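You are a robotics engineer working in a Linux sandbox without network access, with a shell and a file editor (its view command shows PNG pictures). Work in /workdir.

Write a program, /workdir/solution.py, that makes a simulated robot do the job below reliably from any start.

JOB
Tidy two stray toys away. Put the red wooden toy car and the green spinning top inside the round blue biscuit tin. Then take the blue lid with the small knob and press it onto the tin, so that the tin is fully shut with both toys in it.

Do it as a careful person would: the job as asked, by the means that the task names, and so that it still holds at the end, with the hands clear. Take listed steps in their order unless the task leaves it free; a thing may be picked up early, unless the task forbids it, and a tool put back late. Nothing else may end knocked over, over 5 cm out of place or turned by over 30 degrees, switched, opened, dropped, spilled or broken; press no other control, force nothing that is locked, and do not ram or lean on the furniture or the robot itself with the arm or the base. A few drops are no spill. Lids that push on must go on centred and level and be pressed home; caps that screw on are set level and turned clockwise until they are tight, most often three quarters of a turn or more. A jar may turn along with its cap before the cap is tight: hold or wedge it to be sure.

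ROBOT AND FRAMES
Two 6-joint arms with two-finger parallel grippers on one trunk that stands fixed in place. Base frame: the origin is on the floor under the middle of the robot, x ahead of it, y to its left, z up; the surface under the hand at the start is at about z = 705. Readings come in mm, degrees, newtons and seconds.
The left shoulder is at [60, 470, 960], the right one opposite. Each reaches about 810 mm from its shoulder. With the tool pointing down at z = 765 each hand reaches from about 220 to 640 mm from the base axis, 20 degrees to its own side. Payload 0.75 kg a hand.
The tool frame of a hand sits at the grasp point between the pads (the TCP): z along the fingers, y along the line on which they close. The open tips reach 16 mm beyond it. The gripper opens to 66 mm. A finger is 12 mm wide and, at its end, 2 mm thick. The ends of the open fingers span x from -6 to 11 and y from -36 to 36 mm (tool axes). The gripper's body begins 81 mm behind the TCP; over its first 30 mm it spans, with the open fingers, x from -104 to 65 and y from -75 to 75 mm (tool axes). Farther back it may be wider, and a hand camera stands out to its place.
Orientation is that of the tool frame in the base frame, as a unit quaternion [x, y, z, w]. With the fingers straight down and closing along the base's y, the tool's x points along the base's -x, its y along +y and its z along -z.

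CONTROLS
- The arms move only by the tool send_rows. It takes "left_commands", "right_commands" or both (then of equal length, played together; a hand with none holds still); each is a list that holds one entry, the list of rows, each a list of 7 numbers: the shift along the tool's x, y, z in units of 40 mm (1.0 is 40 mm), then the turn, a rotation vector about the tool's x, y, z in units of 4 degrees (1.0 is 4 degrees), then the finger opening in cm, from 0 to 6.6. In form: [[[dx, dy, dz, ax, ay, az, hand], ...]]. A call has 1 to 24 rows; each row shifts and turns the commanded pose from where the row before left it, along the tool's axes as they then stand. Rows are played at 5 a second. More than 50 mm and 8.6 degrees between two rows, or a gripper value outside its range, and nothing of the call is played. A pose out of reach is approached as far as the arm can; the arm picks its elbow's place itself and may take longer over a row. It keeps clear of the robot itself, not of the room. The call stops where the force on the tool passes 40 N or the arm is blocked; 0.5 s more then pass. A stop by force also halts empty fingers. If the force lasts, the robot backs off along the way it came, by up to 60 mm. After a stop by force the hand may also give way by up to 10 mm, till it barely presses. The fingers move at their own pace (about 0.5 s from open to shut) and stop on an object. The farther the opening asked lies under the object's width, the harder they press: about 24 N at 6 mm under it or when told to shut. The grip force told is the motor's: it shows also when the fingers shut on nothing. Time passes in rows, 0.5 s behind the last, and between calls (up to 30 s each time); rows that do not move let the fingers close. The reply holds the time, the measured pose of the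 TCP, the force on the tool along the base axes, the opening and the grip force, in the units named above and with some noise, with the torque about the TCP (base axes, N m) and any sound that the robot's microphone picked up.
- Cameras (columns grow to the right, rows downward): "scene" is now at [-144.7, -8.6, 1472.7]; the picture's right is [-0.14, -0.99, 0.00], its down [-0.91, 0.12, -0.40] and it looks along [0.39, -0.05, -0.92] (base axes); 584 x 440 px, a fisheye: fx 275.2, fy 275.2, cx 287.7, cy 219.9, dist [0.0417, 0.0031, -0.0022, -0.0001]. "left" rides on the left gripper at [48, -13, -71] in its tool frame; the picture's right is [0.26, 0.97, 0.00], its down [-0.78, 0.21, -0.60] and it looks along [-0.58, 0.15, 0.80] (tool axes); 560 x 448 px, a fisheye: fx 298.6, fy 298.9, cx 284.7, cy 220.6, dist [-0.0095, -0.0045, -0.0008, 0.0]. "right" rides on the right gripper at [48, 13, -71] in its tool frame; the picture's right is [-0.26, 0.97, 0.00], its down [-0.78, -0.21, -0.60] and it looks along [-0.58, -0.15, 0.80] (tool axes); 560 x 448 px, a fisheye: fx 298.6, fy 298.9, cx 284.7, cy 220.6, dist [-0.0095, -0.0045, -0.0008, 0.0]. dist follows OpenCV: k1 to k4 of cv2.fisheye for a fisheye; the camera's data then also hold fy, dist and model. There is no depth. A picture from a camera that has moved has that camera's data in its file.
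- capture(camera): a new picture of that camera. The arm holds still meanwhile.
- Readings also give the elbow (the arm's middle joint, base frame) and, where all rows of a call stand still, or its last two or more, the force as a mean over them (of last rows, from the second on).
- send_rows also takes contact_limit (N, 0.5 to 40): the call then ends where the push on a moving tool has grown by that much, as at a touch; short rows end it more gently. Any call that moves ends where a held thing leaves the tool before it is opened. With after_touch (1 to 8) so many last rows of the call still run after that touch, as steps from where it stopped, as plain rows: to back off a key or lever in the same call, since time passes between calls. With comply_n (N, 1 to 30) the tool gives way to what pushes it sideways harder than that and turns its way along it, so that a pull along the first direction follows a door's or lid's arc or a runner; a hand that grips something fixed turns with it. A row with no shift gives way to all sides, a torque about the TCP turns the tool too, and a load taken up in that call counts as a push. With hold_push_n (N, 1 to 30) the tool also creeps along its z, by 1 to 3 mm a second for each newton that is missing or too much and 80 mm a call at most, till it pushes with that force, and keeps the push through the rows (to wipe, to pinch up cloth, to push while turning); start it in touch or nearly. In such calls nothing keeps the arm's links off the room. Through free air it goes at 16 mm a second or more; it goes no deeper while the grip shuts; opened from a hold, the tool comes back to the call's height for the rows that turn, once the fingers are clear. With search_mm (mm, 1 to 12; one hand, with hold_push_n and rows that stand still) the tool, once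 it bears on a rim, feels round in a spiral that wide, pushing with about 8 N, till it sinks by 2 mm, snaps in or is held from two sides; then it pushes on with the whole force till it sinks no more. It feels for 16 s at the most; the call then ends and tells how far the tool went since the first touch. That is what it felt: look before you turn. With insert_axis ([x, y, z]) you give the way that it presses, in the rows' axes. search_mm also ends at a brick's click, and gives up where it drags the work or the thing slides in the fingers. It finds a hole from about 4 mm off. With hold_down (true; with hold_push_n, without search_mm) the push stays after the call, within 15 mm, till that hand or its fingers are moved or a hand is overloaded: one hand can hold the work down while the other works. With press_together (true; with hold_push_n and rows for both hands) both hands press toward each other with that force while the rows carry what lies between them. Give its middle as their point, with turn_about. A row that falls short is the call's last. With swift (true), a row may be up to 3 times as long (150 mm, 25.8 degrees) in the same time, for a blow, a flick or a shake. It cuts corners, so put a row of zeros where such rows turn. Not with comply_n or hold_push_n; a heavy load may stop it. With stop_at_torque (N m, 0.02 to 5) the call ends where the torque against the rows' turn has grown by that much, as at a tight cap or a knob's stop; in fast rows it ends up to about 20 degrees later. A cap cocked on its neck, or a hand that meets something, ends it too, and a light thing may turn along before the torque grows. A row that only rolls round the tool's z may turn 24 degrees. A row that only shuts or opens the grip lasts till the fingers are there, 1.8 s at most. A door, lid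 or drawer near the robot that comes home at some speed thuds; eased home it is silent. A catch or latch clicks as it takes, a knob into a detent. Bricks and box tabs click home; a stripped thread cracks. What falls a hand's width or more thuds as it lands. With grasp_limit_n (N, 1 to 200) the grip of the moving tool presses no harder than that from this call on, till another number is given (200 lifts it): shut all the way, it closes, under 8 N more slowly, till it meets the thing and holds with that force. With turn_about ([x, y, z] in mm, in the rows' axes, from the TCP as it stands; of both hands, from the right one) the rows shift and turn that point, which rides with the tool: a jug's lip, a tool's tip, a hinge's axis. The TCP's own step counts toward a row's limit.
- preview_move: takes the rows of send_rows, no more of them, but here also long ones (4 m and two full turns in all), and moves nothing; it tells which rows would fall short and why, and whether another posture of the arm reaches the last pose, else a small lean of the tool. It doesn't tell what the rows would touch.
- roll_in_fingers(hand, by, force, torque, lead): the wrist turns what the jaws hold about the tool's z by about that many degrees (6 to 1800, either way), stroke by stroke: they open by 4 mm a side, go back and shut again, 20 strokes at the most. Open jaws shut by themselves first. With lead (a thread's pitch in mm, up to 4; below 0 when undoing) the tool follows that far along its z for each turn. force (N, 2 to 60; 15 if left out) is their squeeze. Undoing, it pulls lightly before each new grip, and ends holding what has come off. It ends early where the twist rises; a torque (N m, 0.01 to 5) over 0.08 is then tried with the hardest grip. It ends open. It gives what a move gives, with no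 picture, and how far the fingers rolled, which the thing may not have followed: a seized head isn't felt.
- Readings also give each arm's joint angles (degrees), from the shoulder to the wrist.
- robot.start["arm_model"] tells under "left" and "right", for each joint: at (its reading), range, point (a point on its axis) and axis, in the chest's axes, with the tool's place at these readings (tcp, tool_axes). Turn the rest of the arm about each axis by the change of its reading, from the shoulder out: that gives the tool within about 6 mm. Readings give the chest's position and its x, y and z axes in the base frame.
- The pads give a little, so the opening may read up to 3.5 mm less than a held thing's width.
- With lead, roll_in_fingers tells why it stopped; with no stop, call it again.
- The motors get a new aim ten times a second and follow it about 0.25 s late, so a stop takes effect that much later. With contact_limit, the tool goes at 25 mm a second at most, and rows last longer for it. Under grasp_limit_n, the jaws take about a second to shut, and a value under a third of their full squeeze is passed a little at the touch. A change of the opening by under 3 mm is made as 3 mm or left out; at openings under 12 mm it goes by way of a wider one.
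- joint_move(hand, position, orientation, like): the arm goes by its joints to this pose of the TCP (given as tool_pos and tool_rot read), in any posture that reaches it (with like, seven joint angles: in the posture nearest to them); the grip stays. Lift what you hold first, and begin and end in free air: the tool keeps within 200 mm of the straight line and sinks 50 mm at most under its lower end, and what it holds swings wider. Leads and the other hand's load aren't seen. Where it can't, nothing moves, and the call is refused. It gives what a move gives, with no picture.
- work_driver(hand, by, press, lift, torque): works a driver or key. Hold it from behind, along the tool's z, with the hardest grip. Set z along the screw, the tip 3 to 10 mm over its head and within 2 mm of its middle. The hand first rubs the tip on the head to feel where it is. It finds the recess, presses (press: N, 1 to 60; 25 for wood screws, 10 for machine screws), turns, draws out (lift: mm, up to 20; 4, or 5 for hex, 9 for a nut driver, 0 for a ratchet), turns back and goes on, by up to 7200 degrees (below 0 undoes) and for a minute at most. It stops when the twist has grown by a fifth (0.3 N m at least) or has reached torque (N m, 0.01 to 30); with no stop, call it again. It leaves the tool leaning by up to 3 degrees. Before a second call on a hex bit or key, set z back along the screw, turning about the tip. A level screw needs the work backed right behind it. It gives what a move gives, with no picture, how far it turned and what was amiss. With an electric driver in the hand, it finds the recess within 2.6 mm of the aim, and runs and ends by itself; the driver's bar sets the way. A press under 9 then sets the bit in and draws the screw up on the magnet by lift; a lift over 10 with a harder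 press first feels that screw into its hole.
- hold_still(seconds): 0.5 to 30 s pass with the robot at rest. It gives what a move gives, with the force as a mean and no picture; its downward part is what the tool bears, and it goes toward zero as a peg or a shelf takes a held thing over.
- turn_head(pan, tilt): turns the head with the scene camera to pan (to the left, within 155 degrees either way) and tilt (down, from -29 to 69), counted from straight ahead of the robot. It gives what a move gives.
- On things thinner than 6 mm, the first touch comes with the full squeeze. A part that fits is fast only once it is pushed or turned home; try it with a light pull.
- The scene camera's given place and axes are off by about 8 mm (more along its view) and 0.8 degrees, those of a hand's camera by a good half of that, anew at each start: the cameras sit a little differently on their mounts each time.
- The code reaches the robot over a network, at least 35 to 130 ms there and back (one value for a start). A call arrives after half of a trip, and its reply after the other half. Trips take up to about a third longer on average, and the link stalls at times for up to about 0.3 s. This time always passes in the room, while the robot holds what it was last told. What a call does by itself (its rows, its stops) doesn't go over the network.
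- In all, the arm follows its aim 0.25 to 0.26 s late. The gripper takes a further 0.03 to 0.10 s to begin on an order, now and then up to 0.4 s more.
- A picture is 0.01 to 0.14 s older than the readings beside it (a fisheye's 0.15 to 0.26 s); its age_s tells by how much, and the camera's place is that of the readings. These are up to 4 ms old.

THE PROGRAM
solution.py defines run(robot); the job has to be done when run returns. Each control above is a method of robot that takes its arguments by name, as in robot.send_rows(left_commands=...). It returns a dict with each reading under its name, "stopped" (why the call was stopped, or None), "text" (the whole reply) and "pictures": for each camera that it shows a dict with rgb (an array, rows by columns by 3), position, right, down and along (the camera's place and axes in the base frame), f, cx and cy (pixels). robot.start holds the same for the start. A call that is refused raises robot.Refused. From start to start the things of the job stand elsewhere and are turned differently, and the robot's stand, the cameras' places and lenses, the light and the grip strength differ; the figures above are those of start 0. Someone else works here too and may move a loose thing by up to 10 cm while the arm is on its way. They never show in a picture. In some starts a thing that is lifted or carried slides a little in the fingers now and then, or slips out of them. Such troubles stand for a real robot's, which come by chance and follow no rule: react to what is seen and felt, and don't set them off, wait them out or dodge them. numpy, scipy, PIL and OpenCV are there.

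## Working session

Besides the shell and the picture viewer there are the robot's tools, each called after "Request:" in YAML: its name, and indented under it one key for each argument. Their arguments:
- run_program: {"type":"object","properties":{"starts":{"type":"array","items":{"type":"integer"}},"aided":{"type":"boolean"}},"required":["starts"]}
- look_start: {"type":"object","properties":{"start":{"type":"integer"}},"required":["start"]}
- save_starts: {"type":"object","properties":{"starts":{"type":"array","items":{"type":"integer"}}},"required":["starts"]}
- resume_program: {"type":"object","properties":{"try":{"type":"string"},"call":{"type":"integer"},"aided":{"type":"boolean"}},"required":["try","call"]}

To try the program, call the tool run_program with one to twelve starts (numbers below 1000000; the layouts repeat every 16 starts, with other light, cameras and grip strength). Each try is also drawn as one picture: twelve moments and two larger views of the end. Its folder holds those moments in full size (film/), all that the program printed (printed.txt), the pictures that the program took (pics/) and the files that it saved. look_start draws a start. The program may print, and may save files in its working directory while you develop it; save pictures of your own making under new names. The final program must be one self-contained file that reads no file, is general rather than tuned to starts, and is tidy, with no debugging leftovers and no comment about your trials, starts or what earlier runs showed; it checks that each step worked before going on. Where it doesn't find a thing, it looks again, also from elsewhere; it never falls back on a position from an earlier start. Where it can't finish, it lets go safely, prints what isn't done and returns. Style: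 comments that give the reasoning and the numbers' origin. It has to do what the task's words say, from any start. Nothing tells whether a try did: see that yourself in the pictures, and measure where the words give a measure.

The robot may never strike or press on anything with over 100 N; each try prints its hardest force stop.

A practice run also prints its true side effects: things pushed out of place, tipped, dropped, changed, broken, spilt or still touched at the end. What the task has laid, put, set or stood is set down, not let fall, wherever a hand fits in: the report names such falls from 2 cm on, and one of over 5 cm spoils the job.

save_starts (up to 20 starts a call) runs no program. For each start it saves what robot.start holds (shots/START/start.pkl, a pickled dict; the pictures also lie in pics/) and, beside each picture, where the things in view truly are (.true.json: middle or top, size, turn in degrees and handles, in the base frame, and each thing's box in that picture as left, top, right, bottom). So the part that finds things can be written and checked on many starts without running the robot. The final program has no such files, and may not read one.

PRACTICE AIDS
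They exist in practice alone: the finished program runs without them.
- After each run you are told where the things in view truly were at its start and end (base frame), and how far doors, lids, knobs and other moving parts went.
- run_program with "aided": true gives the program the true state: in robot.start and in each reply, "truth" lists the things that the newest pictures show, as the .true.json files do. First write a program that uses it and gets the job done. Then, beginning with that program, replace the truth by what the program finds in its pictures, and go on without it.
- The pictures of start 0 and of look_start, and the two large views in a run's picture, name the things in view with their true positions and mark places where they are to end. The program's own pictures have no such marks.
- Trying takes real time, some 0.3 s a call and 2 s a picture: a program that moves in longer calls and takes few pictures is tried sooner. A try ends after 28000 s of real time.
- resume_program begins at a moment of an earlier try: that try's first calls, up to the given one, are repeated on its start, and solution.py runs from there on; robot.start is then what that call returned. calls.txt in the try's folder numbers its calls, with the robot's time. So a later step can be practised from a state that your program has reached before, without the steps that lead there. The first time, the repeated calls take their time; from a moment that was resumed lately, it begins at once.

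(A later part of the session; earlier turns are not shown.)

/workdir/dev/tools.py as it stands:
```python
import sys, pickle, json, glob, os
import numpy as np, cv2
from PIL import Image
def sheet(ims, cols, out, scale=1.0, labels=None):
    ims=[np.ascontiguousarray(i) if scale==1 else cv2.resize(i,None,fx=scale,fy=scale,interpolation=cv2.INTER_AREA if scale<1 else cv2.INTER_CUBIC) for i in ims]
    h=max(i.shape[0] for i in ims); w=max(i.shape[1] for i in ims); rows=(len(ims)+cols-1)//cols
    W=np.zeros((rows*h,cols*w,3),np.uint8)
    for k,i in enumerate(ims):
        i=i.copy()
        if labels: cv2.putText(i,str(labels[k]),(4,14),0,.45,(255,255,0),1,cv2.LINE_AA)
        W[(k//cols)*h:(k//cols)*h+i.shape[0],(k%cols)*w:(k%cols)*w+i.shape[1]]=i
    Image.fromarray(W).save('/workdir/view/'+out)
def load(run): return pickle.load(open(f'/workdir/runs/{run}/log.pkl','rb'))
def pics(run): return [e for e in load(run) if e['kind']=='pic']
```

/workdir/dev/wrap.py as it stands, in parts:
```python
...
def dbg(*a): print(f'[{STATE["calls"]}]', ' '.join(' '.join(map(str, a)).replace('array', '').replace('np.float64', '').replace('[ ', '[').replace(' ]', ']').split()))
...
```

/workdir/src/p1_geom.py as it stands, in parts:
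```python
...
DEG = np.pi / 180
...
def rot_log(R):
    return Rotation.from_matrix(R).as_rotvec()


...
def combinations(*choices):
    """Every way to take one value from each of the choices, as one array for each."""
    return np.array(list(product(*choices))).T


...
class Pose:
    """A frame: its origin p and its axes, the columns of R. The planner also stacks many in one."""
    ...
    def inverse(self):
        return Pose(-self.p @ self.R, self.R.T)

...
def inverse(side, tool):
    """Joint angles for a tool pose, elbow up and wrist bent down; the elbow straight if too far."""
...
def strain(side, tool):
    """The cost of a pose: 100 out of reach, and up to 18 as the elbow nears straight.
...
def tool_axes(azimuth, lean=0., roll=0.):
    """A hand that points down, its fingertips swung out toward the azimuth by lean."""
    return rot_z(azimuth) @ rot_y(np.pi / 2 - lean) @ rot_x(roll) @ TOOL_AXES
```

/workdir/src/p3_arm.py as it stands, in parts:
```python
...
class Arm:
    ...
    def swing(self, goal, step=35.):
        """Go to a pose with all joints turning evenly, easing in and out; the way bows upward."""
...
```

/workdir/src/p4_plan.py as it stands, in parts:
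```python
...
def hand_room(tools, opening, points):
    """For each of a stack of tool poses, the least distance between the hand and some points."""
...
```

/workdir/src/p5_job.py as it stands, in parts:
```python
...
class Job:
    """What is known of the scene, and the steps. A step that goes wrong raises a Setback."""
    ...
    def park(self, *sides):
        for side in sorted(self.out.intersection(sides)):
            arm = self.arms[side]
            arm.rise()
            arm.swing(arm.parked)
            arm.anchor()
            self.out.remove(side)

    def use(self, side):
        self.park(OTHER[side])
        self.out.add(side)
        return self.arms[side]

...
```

View /tmp/s.png

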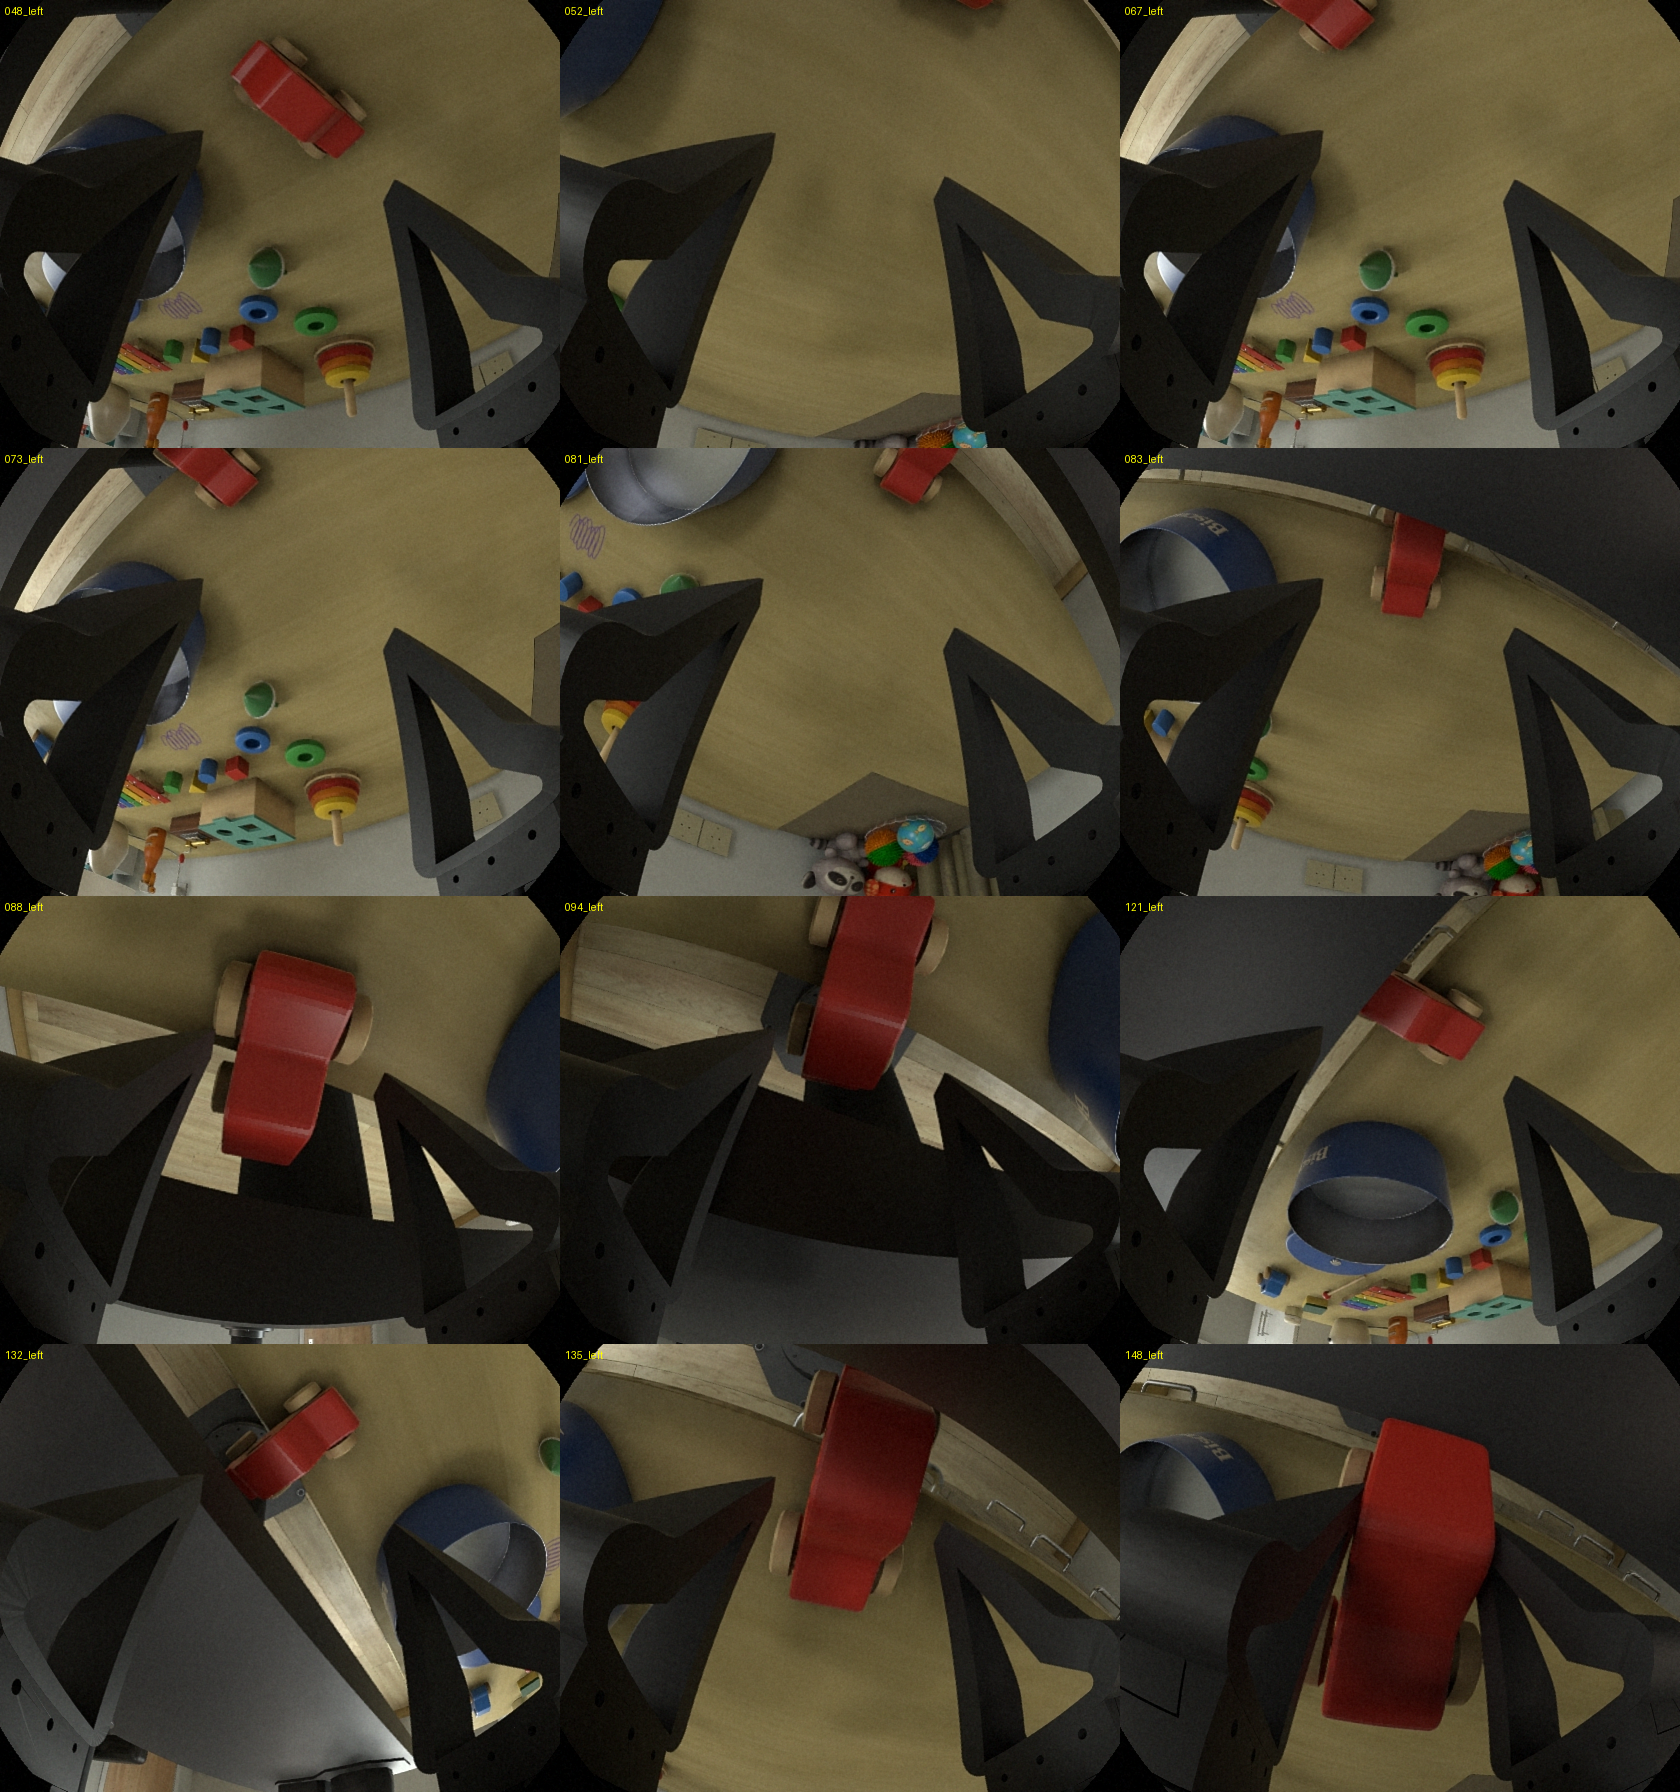

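```bash
cd /workdir && python3 - <<'E'
import pickle
L=pickle.load(open('/workdir/runs/022_start141/log.pkl','rb'))
for e in L:
    if e['kind']=='call' and (67<=e['call']<=90 or 108<=e['call']<=128):
        r=e['r']; t=r['text']
        print(e['call'],e['name'],len(e['kw'].get('left_commands',[[]])[0]),r['left_tool_pos'],r['left_tool_rot'],r['left_contact_force'],r['left_opening'],r['stopped'],[k for k in r if k not in ('text','clock','stopped','truth') and not k.startswith(('left_','right_','chest','head'))])
for e in L:
    if e['kind']=='call' and e['call'] in (80,84,116): print(e['r']['text'][:1500]); print('---')
E
```

```text
67 send_rows 24 [249.1, 137.5, 882.4] [0.966, 0.238, -0.102, 0.009] [-6.8, 10.7, 1.6] 58.1 None ["left joints allow a turn about the tool's z of"]
68 send_rows 4 [254.4, 139.5, 878.2] [0.989, 0.093, -0.109, 0.027] [-8.8, 9.7, 0.9] 58.1 None ["left joints allow a turn about the tool's z of"]
69 send_rows 7 [257.3, 135.6, 779.1] [0.989, 0.095, -0.109, 0.029] [2.7, -3.9, 4.8] 58.1 None ["left joints allow a turn about the tool's z of"]
71 send_rows 5 [254.4, 138.3, 838.4] [0.989, 0.095, -0.112, 0.03] [-0.8, 1.7, -10.6] 58.1 None ["left joints allow a turn about the tool's z of"]
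72 send_rows 3 [256.1, 136.8, 878.6] [0.989, 0.094, -0.112, 0.03] [-2.1, 2.0, -9.6] 58.1 None ["left joints allow a turn about the tool's z of"]
73 send_rows 4 [208.0, 130.8, 879.6] [0.994, 0.109, -0.007, 0.027] [8.7, -14.8, -2.8] 58.1 None ["left joints allow a turn about the tool's z of"]
74 send_rows 7 [207.7, 132.7, 807.2] [0.994, 0.108, -0.006, 0.028] [0.9, -4.8, 6.3] 58.1 None ['left hand out of reach, approached as far as the arm can', "left joints allow a turn about the tool's z of"]
76 send_rows 9 [207.3, 133.9, 806.4] [0.994, 0.109, -0.006, 0.027] [1.3, -4.0, 6.2] 58.1 None ['left hand out of reach, approached as far as the arm can', "left joints allow a turn about the tool's z of"]
77 send_rows 2 [207.2, 134.2, 806.2] [0.994, 0.109, -0.006, 0.026] [1.5, -4.5, 5.5] 58.1 None ["left joints allow a turn about the tool's z of"]
78 send_rows 2 [207.0, 134.3, 805.9] [0.994, 0.109, -0.006, 0.026] [2.0, -4.0, 4.4] 58.1 None ["left joints allow a turn about the tool's z of"]
79 send_rows 2 [206.9, 134.6, 805.7] [0.994, 0.109, -0.006, 0.025] [0.9, -3.4, 5.0] 58.1 None ["left joints allow a turn about the tool's z of"]
80 send_rows 12 [206.7, 134.1, 805.0] [0.994, 0.105, -0.006, 0.023] [-1.6, 5.5, 5.9] 58.1 None ['left hand out of reach, approached as far as the arm can', "left joints allow a turn about the tool's z of"]
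81 send_rows 2 [206.3, 134.2, 805.0] [0.995, 0.101, -0.004, 0.023] [-0.8, 5.2, 5.1] 58.1 None ["left joints allow a turn about the tool's z of"]
82 send_rows 2 [206.4, 134.1, 804.9] [0.995, 0.101, -0.004, 0.023] [-2.2, 6.7, 2.7] 58.1 None ["left joints allow a turn about the tool's z of"]
83 send_rows 2 [206.3, 132.6, 805.1] [0.995, 0.101, -0.003, 0.026] [-1.1, 6.6, 4.7] 58.1 None ["left joints allow a turn about the tool's z of"]
84 send_rows 24 [209.0, 128.2, 801.7] [0.995, 0.099, -0.001, 0.03] [1.3, -3.9, 6.2] 58.1 None ["left joints allow a turn about the tool's z of"]
85 send_rows 2 [208.9, 128.5, 801.4] [0.995, 0.099, -0.001, 0.03] [0.8, -2.9, 7.4] 58.1 None ["left joints allow a turn about the tool's z of"]
86 send_rows 2 [208.8, 128.9, 801.2] [0.995, 0.099, -0.001, 0.029] [0.6, -3.4, 6.6] 58.1 None ['left hand out of reach, approached as far as the arm can', "left joints allow a turn about the tool's z of"]
87 send_rows 6 [208.4, 132.1, 856.5] [0.995, 0.095, -0.004, 0.017] [-1.0, 1.1, -10.5] 0.0 None ["left joints allow a turn about the tool's z of"]
88 send_rows 6 [213.9, 132.1, 911.1] [0.996, 0.092, -0.006, 0.006] [-1.3, 0.5, -10.5] 10.1 None ["left joints allow a turn about the tool's z of"]
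89 send_rows 5 [225.9, 125.9, 991.8] [0.996, 0.091, 0.0, 0.001] [0.7, -1.0, -8.9] 10.1 None ["left joints allow a turn about the tool's z of"]
90 send_rows 24 [335.0, 400.5, 1050.9] [0.135, 0.991, -0.002, -0.016] [13.9, -4.6, 6.7] 66.1 None ["left joints allow a turn about the tool's z of"]
108 send_rows 23 [220.1, 135.1, 876.9] [-0.1, 0.992, -0.032, -0.076] [-0.4, -0.1, 4.7] 58.1 None ["left joints allow a turn about the tool's z of"]
109 send_rows 6 [222.1, 131.9, 781.7] [-0.103, 0.992, -0.033, -0.072] [2.2, -4.4, 6.6] 58.1 None ["left joints allow a turn about the tool's z of"]
111 send_rows 4 [219.8, 132.8, 763.4] [-0.106, 0.991, -0.027, -0.076] [-5.2, 10.2, 5.9] 58.1 None ["left joints allow a turn about the tool's z of"]
112 send_rows 5 [218.9, 131.2, 753.9] [-0.106, 0.991, -0.029, -0.075] [-2.9, 7.3, 7.4] 58.1 None ['left hand out of reach, approached as far as the arm can', "left joints allow a turn about the tool's z of"]
113 send_rows 2 [218.9, 131.0, 753.8] [-0.105, 0.991, -0.03, -0.075] [-2.0, 7.1, 6.6] 58.1 None ['left hand out of reach, approached as far as the arm can', "left joints allow a turn about the tool's z of"]
114 send_rows 2 [219.0, 130.9, 753.8] [-0.105, 0.991, -0.03, -0.075] [-2.1, 6.3, 6.8] 58.1 None ['left hand out of reach, approached as far as the arm can', "left joints allow a turn about the tool's z of"]
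115 send_rows 2 [219.4, 129.9, 753.9] [-0.105, 0.991, -0.032, -0.075] [-3.3, 9.3, 6.7] 58.1 None ["left joints allow a turn about the tool's z of"]
116 send_rows 8 [219.1, 127.4, 754.4] [-0.102, 0.991, -0.035, -0.074] [0.5, 7.5, 5.1] 58.1 None ['left hand out of reach, approached as far as the arm can', "left joints allow a turn about the tool's z of"]
117 send_rows 2 [218.3, 125.8, 754.7] [-0.104, 0.991, -0.037, -0.075] [-3.6, 13.1, 3.7] 58.1 None ["left joints allow a turn about the tool's z of"]
118 send_rows 5 [213.0, 121.9, 766.6] [-0.1, 0.991, -0.04, -0.082] [1.7, -1.1, -12.1] 37.4 None ["left joints allow a turn about the tool's z of"]
119 send_rows 4 [211.2, 118.3, 797.9] [-0.092, 0.991, -0.042, -0.089] [2.5, 3.9, -19.3] 37.4 None ["left joints allow a turn about the tool's z of"]
120 send_rows 4 [210.7, 108.3, 861.3] [-0.083, 0.991, -0.054, -0.095] [1.9, 2.4, -12.3] 37.4 None ["left joints allow a turn about the tool's z of"]
121 send_rows 2 [205.5, 111.3, 886.7] [-0.078, 0.99, -0.044, -0.107] [2.5, 0.5, -12.4] 37.4 None ["left joints allow a turn about the tool's z of"]
123 send_rows 5 [199.6, 118.7, 889.2] [-0.075, 0.99, -0.025, -0.12] [3.0, -0.6, -10.1] 37.4 None ["left joints allow a turn about the tool's z of"]
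124 send_rows 3 [202.8, 127.1, 885.8] [-0.091, 0.99, -0.026, -0.1] [8.1, -15.3, -4.2] 37.4 None ["left joints allow a turn about the tool's z of"]
125 send_rows 6 [207.2, 140.4, 807.3] [-0.099, 0.991, -0.02, -0.088] [3.8, -2.9, 5.2] 37.4 None ["left joints allow a turn about the tool's z of"]
126 send_rows 7 [206.4, 125.3, 813.9] [-0.089, 0.992, -0.036, -0.087] [-4.4, 14.3, 2.9] 37.4 None ["left joints allow a turn about the tool's z of"]
127 send_rows 5 [199.1, 127.7, 823.3] [-0.083, 0.991, -0.027, -0.099] [1.4, -0.9, -9.2] 46.5 None ["left joints allow a turn about the tool's z of", 'heard']
128 send_rows 4 [193.0, 124.7, 858.7] [-0.077, 0.991, -0.026, -0.108] [0.4, 2.9, -10.7] 46.5 None ["left joints allow a turn about the tool's z of"]
clock: 147.9
left_tool_pos: [206.7, 134.1, 805.0]
left_tool_rot: [0.994, 0.105, -0.006, 0.023]
left_contact_force: [-1.6, 5.5, 5.9]
left_torque: [0.35, 0.15, -0.06]
left_opening: 58.1
left_grip_force: 0.1
left_joint angles: [65.6, 19.0, 0.0, 118.1, 2.1, 40.5, -104.0]
left_elbow: [123.9, 329.9, 1224.0]
left hand out of reach, approached as far as the arm can: row 9 (row 9: the arm would meet the robot's body; short by 6.0 mm and 0.0 degrees)
right_tool_pos: [303.0, -433.6, 992.4]
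right_tool_rot: [-0.02, 1.0, -0.01, -0.008]
right_contact_force: [2.0, 0.8, -0.7]
right_torque: [0.0, 0.02, 0.02]
right_opening: 66.1
right_grip_force: 0.1
right_joint angles: [9.3, -19.1, 0.0, 122.8, -1.0, 77.4, 7.2]
right_elbow: [18.0, -477.1, 1263.1]
left joints allow a turn about the tool's z of: [20.0, 0.0]
chest position: [-0.0, 0.1, 959.9]
chest axes: [[1.0, 0.0, 0.0], [0.0, 1.0, 0.0], [0.0, 0.0, 1.0]]
head pan, tilt: [0.0, 54.9]
---
clock: 156.5
left_tool_pos: [209.0, 128.2, 801.7]
left_tool_rot: [0.995, 0.099, -0.001, 0.03]
left_contact_force: [1.3, -3.9, 6.2]
left_torque: [0.37, 0.1, -0.08]
left_opening: 58.1
left_grip_force: 0.1
left_joint angles: [65.8, 19.9, 0.0, 117.4, 1.7, 39.5, -104.1]
left_elbow: [124.9, 326.0, 1221.7]
right_tool_pos: [303.0, -433.6, 992.6]
right_tool_rot: [-0.02, 1.0, -0.01, -0.007]
right_contact_force: [1.9, 0.7, -0.2]
right_torque: [0.0, -0.01, 0.02]
right_opening: 66.1
right_grip_force: 0.1
right_joint angles: [9.3, -19.2, 0.0, 122.8, -1.0, 77.4, 7.2]
right_elbow: [18.0, -477.1, 1263.1]
left joints allow a turn about the tool's z of: [20.0, 0.0]
chest position: [-0.0, 0.1, 959.9]
chest axes: [[1.0, 0.0, 0.0], [0.0, 1.0, 0.0], [0.0, 0.0, 1.0]]
head pan, tilt: [0.0, 54.9]
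---
clock: 215.6
left_tool_pos: [219.1, 127.4, 754.4]
left_tool_rot: [-0.102, 0.991, -0.035, -0.074]
left_contact_force: [0.5, 7.5, 5.1]
left_torque: [0.16, 0.43, -0.15]
left_opening: 58.1
left_grip_force: 0.0
left_joint angles: [60.1, 29.1, 0.0, 114.7, 15.9, 37.0, 59.1]
left_elbow: [159.0, 298.1, 1192.8]
left hand out of reach, approached as far as the arm can: row 5 (row 5: the arm would meet the robot's body; short by 3.0 mm and 0.0 degrees)
right_tool_pos: [304.6, -434.1, 993.7]
right_tool_rot: [-0.018, 1.0, -0.009, -0.004]
right_contact_force: [2.5, 1.1, -0.8]
right_torque: [-0.06, -0.06, 0.01]
right_opening: 66.1
right_grip_force: 0.0
right_joint angles: [9.1, -19.2, 0.0, 122.6, -1.0, 77.2, 7.2]
right_elbow: [17.9, -477.1, 1263.1]
left joints allow a turn about the tool's z of: [0.0, -10.0]
chest position: [-0.0, 0.1, 959.9]
chest axes: [[1.0, 0.0, 0.0], [0.0, 1.0, 0.0], [0.0, 0.0, 1.0]]
head pan, tilt: [0.0, 54.9]
---
```

View /workdir/runs/022_start141/film/08_201s.png

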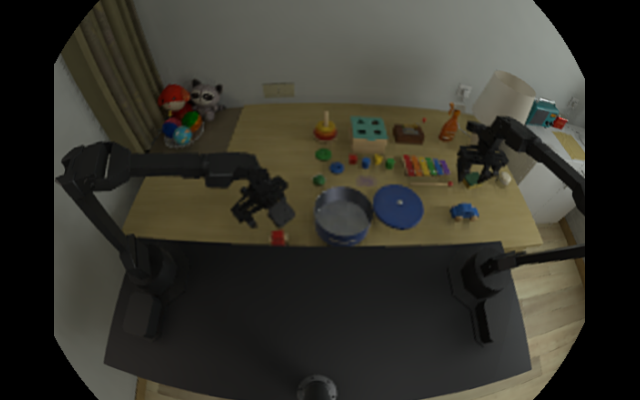

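```bash
cd /workdir && cat src/p1_geom.py
```

```text
"""Put the red toy car and the green spinning top into the biscuit tin and press its lid on.

The arms' readings are off by degrees, so the program first calibrates them on the tin, the lid
and its own fingers. Each thing is then found by fitting a model of its outline to a picture, and
is measured again from close by just before it is taken. The lid is steered onto the tin while the
other hand's camera watches both. Lengths are in mm, angles in radians, forces in N.
"""
import re
from itertools import product

import cv2
import numpy as np
from scipy.ndimage import gaussian_filter1d, map_coordinates
from scipy.spatial.transform import Rotation

DEG = np.pi / 180
UP = np.array([0., 0., 1.])
TABLE = 705.                    # height of the table top, from the task


# ---------------------------------------------------------------- geometry

def unit(v):
    v = np.asarray(v, float)
    return v / np.maximum(np.linalg.norm(v, axis=-1, keepdims=True), 1e-12)


def rot_x(a):
    c, s = np.cos(a), np.sin(a)
    return np.array([[1, 0, 0], [0, c, -s], [0, s, c]])


def rot_y(a):
    c, s = np.cos(a), np.sin(a)
    return np.array([[c, 0, s], [0, 1, 0], [-s, 0, c]])


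def rot_z(a):
    c, s = np.cos(a), np.sin(a)
    return np.array([[c, -s, 0], [s, c, 0], [0, 0, 1]])


def rot_exp(vector):
    return cv2.Rodrigues(np.array(vector, float))[0]


def rot_log(R):
    return Rotation.from_matrix(R).as_rotvec()


def turn_between(a, b):
    """The least turn, as a rotation vector, that takes the unit vector a to b."""
    return unit(np.cross(a, b)) * 2 * np.arcsin(np.linalg.norm(b - a) / 2)


def bearing(v):
    return np.arctan2(v[1], v[0])


def heading(angle):
    return np.array([np.cos(angle), np.sin(angle), 0.])


def flat_distance(a, b):
    return np.linalg.norm((np.asarray(a) - b)[..., :2], axis=-1)


def combinations(*choices):
    """Every way to take one value from each of the choices, as one array for each."""
    return np.array(list(product(*choices))).T


def jacobian(function, x, directions):
    """How the function changes as x moves along each of the directions, a column for each."""
    here = function(x)
    return np.array([(function(x + 1e-4 * d) - here) / 1e-4 for d in directions]).T


class Pose:
    """A frame: its origin p and its axes, the columns of R. The planner also stacks many in one."""

    def __init__(self, p=(0, 0, 0), R=np.eye(3)):
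        self.p, self.R = np.array(p, float), np.array(R, float)

    def __matmul__(self, other):
        return Pose(self.p + self.R @ other.p, self.R @ other.R)

    def inverse(self):
        return Pose(-self.p @ self.R, self.R.T)

    def to_world(self, X):
        return np.asarray(X, float) @ self.R.T + self.p

    def to_local(self, X):
        return (np.asarray(X, float) - self.p) @ self.R

    def moved(self, shift, turn=(0, 0, 0)):
        """Shifted, and turned about its own origin, both in the outer frame's axes."""
        return Pose(self.p + shift, rot_exp(turn) @ self.R)

    def angle_to(self, other):
        return np.linalg.norm(rot_log(other.R @ self.R.T))

    def way_to(self, other, step, turn_step):
        """Poses on the straight way to another, less than a step and a turn_step apart."""
        shift, turn = other.p - self.p, rot_log(other.R @ self.R.T)
        count = int(max(np.linalg.norm(shift) / step, np.linalg.norm(turn) / turn_step)) + 1
        return [self.moved(part * shift, part * turn) for part in np.arange(1, count + 1) / count]


def robust_solve(residuals, x, prior, noise, outlier, rounds=3):
    """Gauss-Newton with Cauchy weights on the residuals and a zero-mean Gaussian prior on x."""
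    x = np.array(x, float)
    for _ in range(rounds):
        r, J = residuals(x), jacobian(residuals, x, np.eye(len(x)))
        w = 1 / (1 + (r / outlier) ** 2) / noise ** 2
        x -= np.linalg.solve(J.T @ (J * w[:, None]) + np.diag(prior ** -2.),
                             J.T @ (w * r) + x * prior ** -2.)
    return x


# ---------------------------------------------------------------- arm kinematics
# Link lengths and joint ranges are those of robot.start["arm_model"], without its fixed third
# joint. The left arm mirrors the right one.

MIRROR = {'right': 1, 'left': -1}
UPPER_ARM, UPPER_SKEW = np.hypot(300, 60), np.arctan2(60, 300)
FOREARM, WRIST_TO_TCP = 300., 199.7
# The ranges less a margin; the elbow stays 15 degrees and the wrist 12 degrees from straight.
JOINT_LOW = np.array([-167, -96, 26, -167, 12, -167]) * DEG
JOINT_HIGH = np.array([167, 68, 170, 167, 118, 167]) * DEG
TOOL_AXES = np.array([[0., 0, 1], [0, 1, 0], [-1, 0, 0]])   # of a hand that points ahead


def shoulder(side):
    return np.array([60., -470. * MIRROR[side], 960.])      # from the task


def forward(side, q):
    """The tool's pose at the joint angles q."""
    m, rise = MIRROR[side], q[1] + UPPER_SKEW
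    base = rot_z(m * q[0])
    forearm = base @ rot_y(q[1] + q[2] - np.pi / 2)
    elbow = shoulder(side) + base @ [UPPER_ARM * np.sin(rise), 0, UPPER_ARM * np.cos(rise)]
    R = forearm @ rot_x(m * q[3]) @ rot_y(q[4]) @ rot_x(m * q[5]) @ TOOL_AXES
    return Pose(elbow + FOREARM * forearm[:, 0] + WRIST_TO_TCP * R[:, 2], R)


def inverse(side, tool):
    """Joint angles for a tool pose, elbow up and wrist bent down; the elbow straight if too far."""
    m = MIRROR[side]
    wrist = tool.p - WRIST_TO_TCP * tool.R[..., 2] - shoulder(side)
    x, y, z = wrist.T
    cos_bend = (x * x + y * y + z * z - UPPER_ARM ** 2 - FOREARM ** 2) / (2 * UPPER_ARM * FOREARM)
    bend, azimuth = np.arccos(np.clip(cos_bend, -1, 1)), np.arctan2(y, x)
    rise = (np.arctan2(np.hypot(x, y), z)
            - np.arctan2(FOREARM * np.sin(bend), UPPER_ARM + FOREARM * np.cos(bend)))
    forearm = Rotation.from_euler('ZY', np.stack([azimuth, rise + bend - np.pi / 2], -1))
    M = forearm.inv().as_matrix() @ tool.R @ TOOL_AXES.T
    wrist_angles = (m * np.arctan2(M[..., 1, 0], -M[..., 2, 0]),
                    np.arccos(np.clip(M[..., 0, 0], -1, 1)),
                    m * np.arctan2(M[..., 0, 1], M[..., 0, 2]))
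    return np.stack([m * azimuth, rise - UPPER_SKEW, bend + UPPER_SKEW, *wrist_angles], -1)


def strain(side, tool):
    """The cost of a pose: 100 out of reach, and up to 18 as the elbow nears straight.

    Within 45 degrees of straight the tool comes to rest twice as far off, and the joints' friction
    alone can read as the 40 N at which the robot stops.
    """
    q = inverse(side, tool)
    out_of_reach = ((q < JOINT_LOW) | (q > JOINT_HIGH)).any(-1)
    return 100 * out_of_reach + .02 * np.maximum(0, 45 - (q[..., 2] - UPPER_SKEW) / DEG) ** 2


def joint_angles(side, reply):
    """The joints' readings, which are rounded to 0.1 degree, made finer by that of the TCP."""
    q = np.delete(reply[side + '_joint angles'], 2) * DEG
    miss = reply[side + '_tool_pos'] - forward(side, q).p
    J = jacobian(lambda angles: forward(side, angles).p, q, np.eye(6))
    # The damping of 150 mm a radian is about the ratio of the two readings' errors.
    return q + J.T @ np.linalg.solve(J @ J.T + 150 ** 2 * np.eye(3), miss)


def tool_axes(azimuth, lean=0., roll=0.):
    """A hand that points down, its fingertips swung out toward the azimuth by lean."""
    return rot_z(azimuth) @ rot_y(np.pi / 2 - lean) @ rot_x(roll) @ TOOL_AXES
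```

```bash
cd /workdir && python3 - <<'E'
import pickle,glob,re,collections
for d in sorted(glob.glob('runs/01[6-9]*')+glob.glob('runs/02*')):
    try: L=pickle.load(open(d+'/log.pkl','rb'))
    except Exception as ex: continue
    out=[]
    for e in L:
        if e['kind']=='call':
            for k,v in e['r'].items():
                if 'out of reach' in k:
                    side=k.split()[0]
                    out.append((e['call'],side,e['r'][side+'_tool_pos'],str(v)[:150]))
    if out:
        print(d,len(out))
        for o in out[:4]: print('   ',o)
E
```

```text
runs/022_start141 8
    (74, 'left', [207.7, 132.7, 807.2], "row 5 (row 5: the arm would meet the robot's body; short by 10.0 mm and 0.0 degrees)")
    (76, 'left', [207.3, 133.9, 806.4], "row 1 (row 1: the arm would meet the robot's body; short by 3.0 mm and 1.0 degrees)")
    (80, 'left', [206.7, 134.1, 805.0], "row 9 (row 9: the arm would meet the robot's body; short by 6.0 mm and 0.0 degrees)")
    (86, 'left', [208.8, 128.9, 801.2], "row 1 (row 1: the arm would meet the robot's body; short by 7.0 mm and 1.0 degrees)")
```

```bash
cd /workdir && cat build.sh; cat dev/exp11.py; cat dev/mkresume.py; cat dev/exp12.py; ls dev; grep -rn "preview_move" dev/*.py | head
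```

```text
#!/bin/bash
# ./build.sh            final build
# ./build.sh dev [exp]  with logging wrapper (and an experiment's run())
cd /workdir
if [ "$1" = dev ]; then cat src/p*.py > solution.py; else cat src/p*.py | grep -v "# DEV$" > solution.py; fi
if [ "$1" = dev ]; then [ -n "$2" ] && cat dev/$2.py >> solution.py; cat dev/wrap.py >> solution.py; fi
python -m py_compile solution.py && wc -l solution.py
ERR = {'right': [-0.7029, 0.2131, 0.1753, 1.5607, -1.2705, 1.9441, 3.8198, 0.0034, -8.4378, -0.3461, -0.1167, -0.5035], 'left': [-0.607, -0.0291, 0.7522, 0.4047, -0.7164, 1.966, -0.8363, 2.6473, -3.6016, 0.1179, 0.418, 0.2055]}

def resumed(robot):
    pictures = {s: robot.capture(camera=s)['pictures'][s] for s in MIRROR}
    robot.start = dict(robot.start, pictures=pictures)
    job = Job(robot)
    for s, arm in job.arms.items():
        arm.errors = np.array(ERR[s])
    return job

def run(robot):
    job = resumed(robot); job.slack = RESTING
    job.locate(TIN); job.locate(LID)
    toy = job.locate(CAR)
    dbg('plan', (lambda g: g and (g.side, g.cost))(toy_grasp(toy, job.known[TIN], [], np.zeros((0, 3)), [])))
    job.make_room(toy)
    job.work(); job.withdraw()
# usage: python dev/mkresume.py RUN CALL  -> dev/res.py with the calibration of that run (prepend to an experiment)
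import sys; sys.path.insert(0,'/workdir/dev')
from dv import *
run,call=sys.argv[1],int(sys.argv[2])
E={}
for e in pics(run):
    if e['side'] and e['call']<=call: E[e['side']]=e['errors']
print('ERR =',{k:np.round(v,4).tolist() for k,v in E.items()})
print('''
def resumed(robot):
    pictures = {s: robot.capture(camera=s)['pictures'][s] for s in MIRROR}
    robot.start = dict(robot.start, pictures=pictures)
    job = Job(robot)
    for s, arm in job.arms.items():
        arm.errors = np.array(ERR[s])
    return job
''')

_take, _seat = Job.take, Job.seat
N = dict(car=0, lid=0, seat=0)
def fake(job, d):
    t = job.known[TIN]; job.known[TIN] = Thing(TIN, t.pose.moved(np.array(d, float)), t.score); dbg('FAKE tin', d)
def drop(job, arm):
    arm.set_grip(40); arm.set_grip(0); dbg('DROPPED'); raise Setback('dropped on purpose')
def take(self, shape, plan):
    load = _take(self, shape, plan)
    if shape is CAR:
        N['car'] += 1
        if N['car'] == 1: fake(self, (60, 60, 0))
    if shape is LID:
        N['lid'] += 1
        if N['lid'] == 1:
            load.arm.line(load.home.moved(90 * UP)); drop(self, load.arm)
        if N['lid'] == 2: fake(self, (50, -70, 0))
    return load
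def seat(self, load, watcher):
    N['seat'] += 1
    if N['seat'] == 1:
        rng = np.random.default_rng(int(self.known[TIN].p[0]))
        load.arm.line(load.arm.pose.moved(45 * UP + rng.uniform(15, 70) * heading(rng.uniform(-3, 0)))); drop(self, load.arm)
    return _seat(self, load, watcher)
Job.take, Job.seat = take, seat
Z.pkl
base.py
cal_003_start2.pkl
cal_003_start8.pkl
cal_004_start7.pkl
cal_007_start12.pkl
cal_007_start9.pkl
calib.py
dims1.py
dims2.py
dims3.py
dv.py
ed.py
exp10.py
exp11.py
exp12.py
exp2.py
exp3.py
exp4.py
exp5.py
exp6.py
exp7.py
exp8.py
exp9.py
fing0.py
fit0.py
fit1.py
fit2.py
lag.py
lag2.py
lint.py
mkresume.py
src_021
t_cal.py
t_col.py
t_col2.py
t_dbg.py
t_dyn.py
t_end.py
t_false.py
t_force.py
t_hover.py
t_last.py
t_moves.py
t_plan.py
t_reach.py
t_round.py
t_sum.py
t_tilt.py
t_tilt2.py
t_toy.py
t_track.py
t_watch.py
test_find.py
tools.py
wrap.py
dev/exp9.py:8:    r = robot.preview_move(right_commands=[[[0, 0, 0, 0, 0, 0, 6.6], [-10, 0, 0, 0, 0, 0, 6.6]]]); dbg(r['text'])
```

```bash
cd /workdir
cat > dev/exp13.py <<'E'

def run(robot):
    import pickle
    job = Job(robot); job.park('left', 'right'); out = []
    for side, y in (('left', 130), ('right', -150)):
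        arm = job.use(side)
        for lean in (-30, -15, 0, 20):
            for roll in (0, 45, 90, 135, 180, -135, -90, -45):
                if side == 'right' and (lean not in (0, -15) or roll % 90): continue
                R = tool_axes(0, lean * DEG, roll * DEG)
                top = Pose((340, y, 920), R)
                if strain(side, top) >= 100: dbg('skip', lean, roll); continue
                arm.swing(top)
                for z in (735, 770, 810, 850, 890):
                    goal = Pose((310, y, z), R)
                    step = arm.aim.inverse() @ goal
                    rows = [np.r_[step.p / 40, rot_log(step.R) / (4 * DEG), 6.6].tolist()]
                    rows += [np.r_[np.array([-8., 0, 0]) @ R / 40, 0, 0, 0, 6.6].tolist()] * 23
                    r = robot.preview_move(**{side + '_commands': [rows]})
                    out.append((side, y, lean, roll, z, r['text']))
                    dbg(side, lean, roll, z, r['text'][:260])
    pickle.dump(out, open('probe.pkl', 'wb'))
E
./build.sh dev exp13
```

```text
1802 solution.py
```

Request:
run_program:
  starts: [141]
  aided: true

```text
start 141: the program ran to its end; ended at 175 s after 234 calls; force stops 0; side effects: none; picture: runs/023_start141/film.png
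truly, at the start (base frame, mm): toy car middle [357.0, 145.0, 736.0], turned 16.0 degrees; biscuit tin middle [330.0, -80.0, 747.0], turned -90.0 degrees; spinning top middle [510.0, 3.0, 728.0], turned 3.0 degrees; rear wheels of the red toy car middle [322.0, 135.0, 721.0], turned to -0.0 degrees (shut 0.0, open 360.0); front wheels of the red toy car middle [392.0, 155.0, 721.0], turned to -0.0 degrees (shut 0.0, open 360.0); lid middle [400.0, -300.0, 722.0], turned -90.0 degrees; blue stacking ring middle [585.0, -70.0, 714.0], turned -90.0 degrees
truly, at the end (base frame, mm): toy car middle [357.0, 145.0, 736.0], turned 16.0 degrees; biscuit tin middle [330.0, -80.0, 747.0], turned -90.0 degrees; spinning top middle [510.0, 3.0, 728.0], turned 3.0 degrees; lid middle [400.0, -300.0, 722.0], turned -90.0 degrees; blue stacking ring middle [585.0, -70.0, 714.0], turned -90.0 degrees; blue cylinder block middle [608.0, -193.0, 724.0], turned -73.0 degrees; rear wheels of the red toy car middle [322.0, 135.0, 721.0], turned to -0.0 degrees (shut 0.0, open 360.0); red cube block middle [630.0, -140.0, 721.0], turned -90.0 degrees; yellow triangle block middle [635.0, -243.0, 724.0], turned -56.0 degrees; green hexagon block middle [608.0, -299.0, 724.0], turned -39.0 degrees; front wheels of the red toy car middle [392.0, 155.0, 721.0], turned to -0.0 degrees (shut 0.0, open 360.0); green stacking ring middle [665.0, -15.0, 714.0], turned -90.0 degrees; rear wheels of the blue toy car middle [360.0, -538.0, 721.0], turned to 0.0 degrees (shut 0.0, open 360.0); glockenspiel mallet middle [512.0, -470.0, 713.0], turned -90.0 degrees; shape sorter lid middle [763.0, -215.0, 794.0], turned to -0.0 degrees (shut 0.0, open 115.0)
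truly, parts that move: rear wheels of the red toy car turns from 0 (shut) to 360 (open) degrees: -0 at the start, -0 to -0 on the way, -0 at the end; front wheels of the red toy car turns from 0 (shut) to 360 (open) degrees: -0 at the start, -0 to -0 on the way, -0 at the end; rear wheels of the blue toy car turns from 0 (shut) to 360 (open) degrees: 0 at the start, 0 to 0 on the way, 0 at the end; front wheels of the blue toy car turns from 0 (shut) to 360 (open) degrees: 0 at the start, 0 to 0 on the way, 0 at the end; shape sorter lid turns from 0 (shut) to 115 (open) degrees: -0 at the start, -0 to -0 on the way, -0 at the end
```

```bash
cd /workdir && head -c 2500 runs/023_start141/dbg.txt; python3 - <<'E'
import pickle,re,collections
O=pickle.load(open('/workdir/runs/023_start141/probe.pkl','rb'))
D=collections.OrderedDict()
for side,y,lean,roll,z,t in O:
    m=re.search(r'row (\d+): ([^;]*); short by ([\d.]+)',t)
    D.setdefault((side,lean,roll),[]).append(f"{310-8*(int(m[1])-1)+float(m[3]):5.0f}{'' if 'body' in m[2] else '*'}" if m else ' none')
for k,v in D.items(): print(k,' '.join(v))
E
```

```text
[6] left -30 0 735 left hand would fall short: row 17, 18, 19, 20, 21, 22, 23, 24 (row 17: the arm would meet the robot's body; short by 11.0 mm and 0.0 degrees; no clear posture reaches the last pose from here)
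[7] left -30 0 770 left hand would fall short: row 17, 18, 19, 20, 21, 22, 23, 24 (row 17: the arm would meet the robot's body; short by 9.0 mm and 0.0 degrees; no clear posture reaches the last pose from here)
[8] left -30 0 810 left hand would fall short: row 16, 17, 18, 19, 20, 21, 22, 23, 24 (row 16: the arm would meet the robot's body; short by 4.0 mm and 0.0 degrees; no clear posture reaches the last pose from here)
[9] left -30 0 850 left hand would fall short: row 18, 19, 20, 21, 22, 23, 24 (row 18: the arm would meet the robot's body; short by 9.0 mm and 0.0 degrees; no clear posture reaches the last pose from here; it does with the tool turned by [0.0, 30.0, 0.0] degrees about the base
[10] left -30 0 890 every row is in reach
[12] left -30 45 735 left hand would fall short: row 15, 16, 17, 18, 19, 20, 21, 22, 23, 24 (row 15: the arm would meet the robot's body; short by 11.0 mm and 0.0 degrees; no clear posture reaches the last pose from here)
[13] left -30 45 770 left hand would fall short: row 14, 15, 16, 17, 18, 19, 20, 21, 22, 23, 24 (row 14: the arm would meet the robot's body; short by 8.0 mm and 0.0 degrees; no clear posture reaches the last pose from here)
[14] left -30 45 810 left hand would fall short: row 14, 15, 16, 17, 18, 19, 20, 21, 22, 23, 24 (row 14: the arm would meet the robot's body; short by 8.0 mm and 0.0 degrees; no clear posture reaches the last pose from here)
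[15] left -30 45 850 left hand would fall short: row 19, 20, 21, 22, 23, 24 (row 19: the arm would meet the robot's body; short by 6.0 mm and 0.0 degrees; no clear posture reaches the last pose from here)
[16] left -30 45 890 every row is in reach
[18] left -30 90 735 left hand would fall short: row 14, 15, 16, 17, 18, 19, 20, 21, 22, 23, 24 (row 14: the arm would meet the robot's body; short by 6.0 mm and 0.0 degrees; no clear posture reaches the last pose from here)
[19] left -30 90 770 left hand would fall short: row 14, 15, 16, 17, 18, 19, 20, 21, 22, 23, 24 (row 14: the arm would meet the robot's body; short by 10.0 mm and 0.0 degrees; no clear posture reaches the last pose from here)
[20] left -30 90 810 left hand would fall short: row 14, 15, 16, 17, 18, 19, 20, 21, 22, 23, 24 (row 14: the arm would meet the robot's body; short by 10.0 mm and 0.0 deg('left', -30, 0)   193   191   194   183  none
('left', -30, 45)   209   214   214   172  none
('left', -30, 90)   212   216   216   158  none
('left', -30, 135)   208   209   210   169  none
('left', -30, 180)   180   185   188   183  none
('left', -30, -90)   213   218   218   159  none
('left', -30, -45)   209   214   214   173  none
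('left', -15, 0)   219   193   192   187  none
('left', -15, 45)   227   227   219   169  none
('left', -15, 90)   231   224   222   150  none
('left', -15, 135)   225   224   216   164  none
('left', -15, 180)   193   192   188   184  none
('left', -15, -90)   233   224   222   151  none
('left', -15, -45)   226   227   219   169  none
('left', 0, 0)   244   207   196   188  none
('left', 0, 45)   244   241   229   212  none
('left', 0, 90)   255   240   232   215  none
('left', 0, 135)   267   241   229   207  none
('left', 0, 180)   285   206   196   182  none
('left', 0, -90)   255   239   232   215  none
('left', 0, -45)   244   241   229   212  none
('left', 20, 0)   269   269   207   183  none
('left', 20, 45)   273   271   254   213  none
('left', 20, 90)   284   283   251   218  none
('left', 20, 135)   308   297   252   207  none
('left', 20, 180)   352   319   210   177  none
('left', 20, -135)   307   296   252   207  none
('left', 20, -90)   348*   321*   287*   263*   238*
('left', 20, -45)   273   271   253   211  none
('right', -15, 0)   219   193   191   187  none
('right', -15, 90)   232   223   221   150  none
('right', -15, 180)   193   191   187   183  none
('right', -15, -90)   231   223   220   150  none
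('right', 0, 0)   243   205   194   186  none
('right', 0, 90)   253   238   230   213  none
('right', 0, 180)   283   204   194   179  none
('right', 0, -90)   253   238   230   213  none
```

```bash
cd /workdir && cat > dev/t_plate.py <<'E'
import sys; sys.path.insert(0,'/workdir/dev')
from dv import *
O=pickle.load(open('/workdir/runs/023_start141/probe.pkl','rb'))
P=[];N=[]
for side,y,lean,roll,z,t in O:
    m=re.search(r'row (\d+): ([^;]*); short by ([\d.]+)',t)
    R=tool_axes(0,lean*DEG,roll*DEG)
    if m and 'body' in m[2]: P.append(((310-8*(int(m[1])-1)+float(m[3]),y,z),R,(side,lean,roll,z)))
    elif not m: N.append(((126,y,z),R))
T=Pose([p[0] for p in P],[p[1] for p in P]); TN=Pose([p[0] for p in N],[p[1] for p in N])
def pts(x0,z0,z1): return combinations([x0,x0-20,x0-40,x0-80],np.arange(-300,300,5.),[z0,(z0+z1)/2,z1]).T
res=[]
for x0 in range(100,180,5):
  for z0 in range(800,900,5):
    for dz in (0,10,20,40):
      r=hand_room(T,66,pts(x0,z0,z0+dz)); res.append((r.std()/r.mean() if r.mean()>3 else 9,r.std(),r.mean(),x0,z0,dz))
res.sort(key=lambda t:t[1]+100*(t[2]<8))
for r in res[:8]: print(np.round(r,2))
_,_,_,x0,z0,dz=res[0]
r=hand_room(T,66,pts(x0,z0,z0+dz))
for p,v in zip(P,r):
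    if abs(v-r.mean())>5: print(p[2],round(float(v),1))
print(hand_room(TN,66,pts(x0,z0,z0+dz)))
E
time python3 dev/t_plate.py
```

```text
[  0.5   4.2   9.  170.  805.   20. ]
[  0.5   4.3   8.1 170.  820.   10. ]
[  0.5   4.4   8.8 170.  830.    0. ]
[  0.5   4.5   9.2 170.  815.   10. ]
[  0.3   4.5  13.4 165.  805.   20. ]
[  0.4   4.5  12.3 165.  810.   20. ]
[  0.5   4.5   9.6 170.  825.    0. ]
[  0.3   4.7  13.6 165.  815.   10. ]
('left', -30, 0, 735) 0.0
('left', -30, 0, 770) 18.5
('left', -15, 0, 735) 3.0
('left', -15, 135, 735) 2.5
('left', -15, 180, 735) 0.0
('left', 0, 0, 770) 3.0
('left', 0, 45, 735) 2.1
('left', 0, -45, 735) 2.1
('left', 20, 0, 735) 15.2
('left', 20, 45, 735) 0.0
('left', 20, 45, 770) 3.7
('left', 20, 180, 735) 38.2
('left', 20, 180, 770) 15.2
('left', 20, -45, 735) 0.0
('left', 20, -45, 770) 3.7
('right', -15, 0, 735) 3.0
('right', -15, 180, 735) 0.0
('right', 0, 0, 770) 3.0
[49.9 37.8 33.2 35.5 46.8 33.2 37.8 48.7 42.3 40.8 41.4 47.2 40.8 42.3 49.  49.  49.  49.  49.  49.  49.  47.4 40.8 38.4 43.  48.7 43.  40.8 48.7 40.8 47.2 40.8 49.
 49.  49.  49. ]
real	0m26.352s
user	0m21.571s
sys	0m4.882s
```

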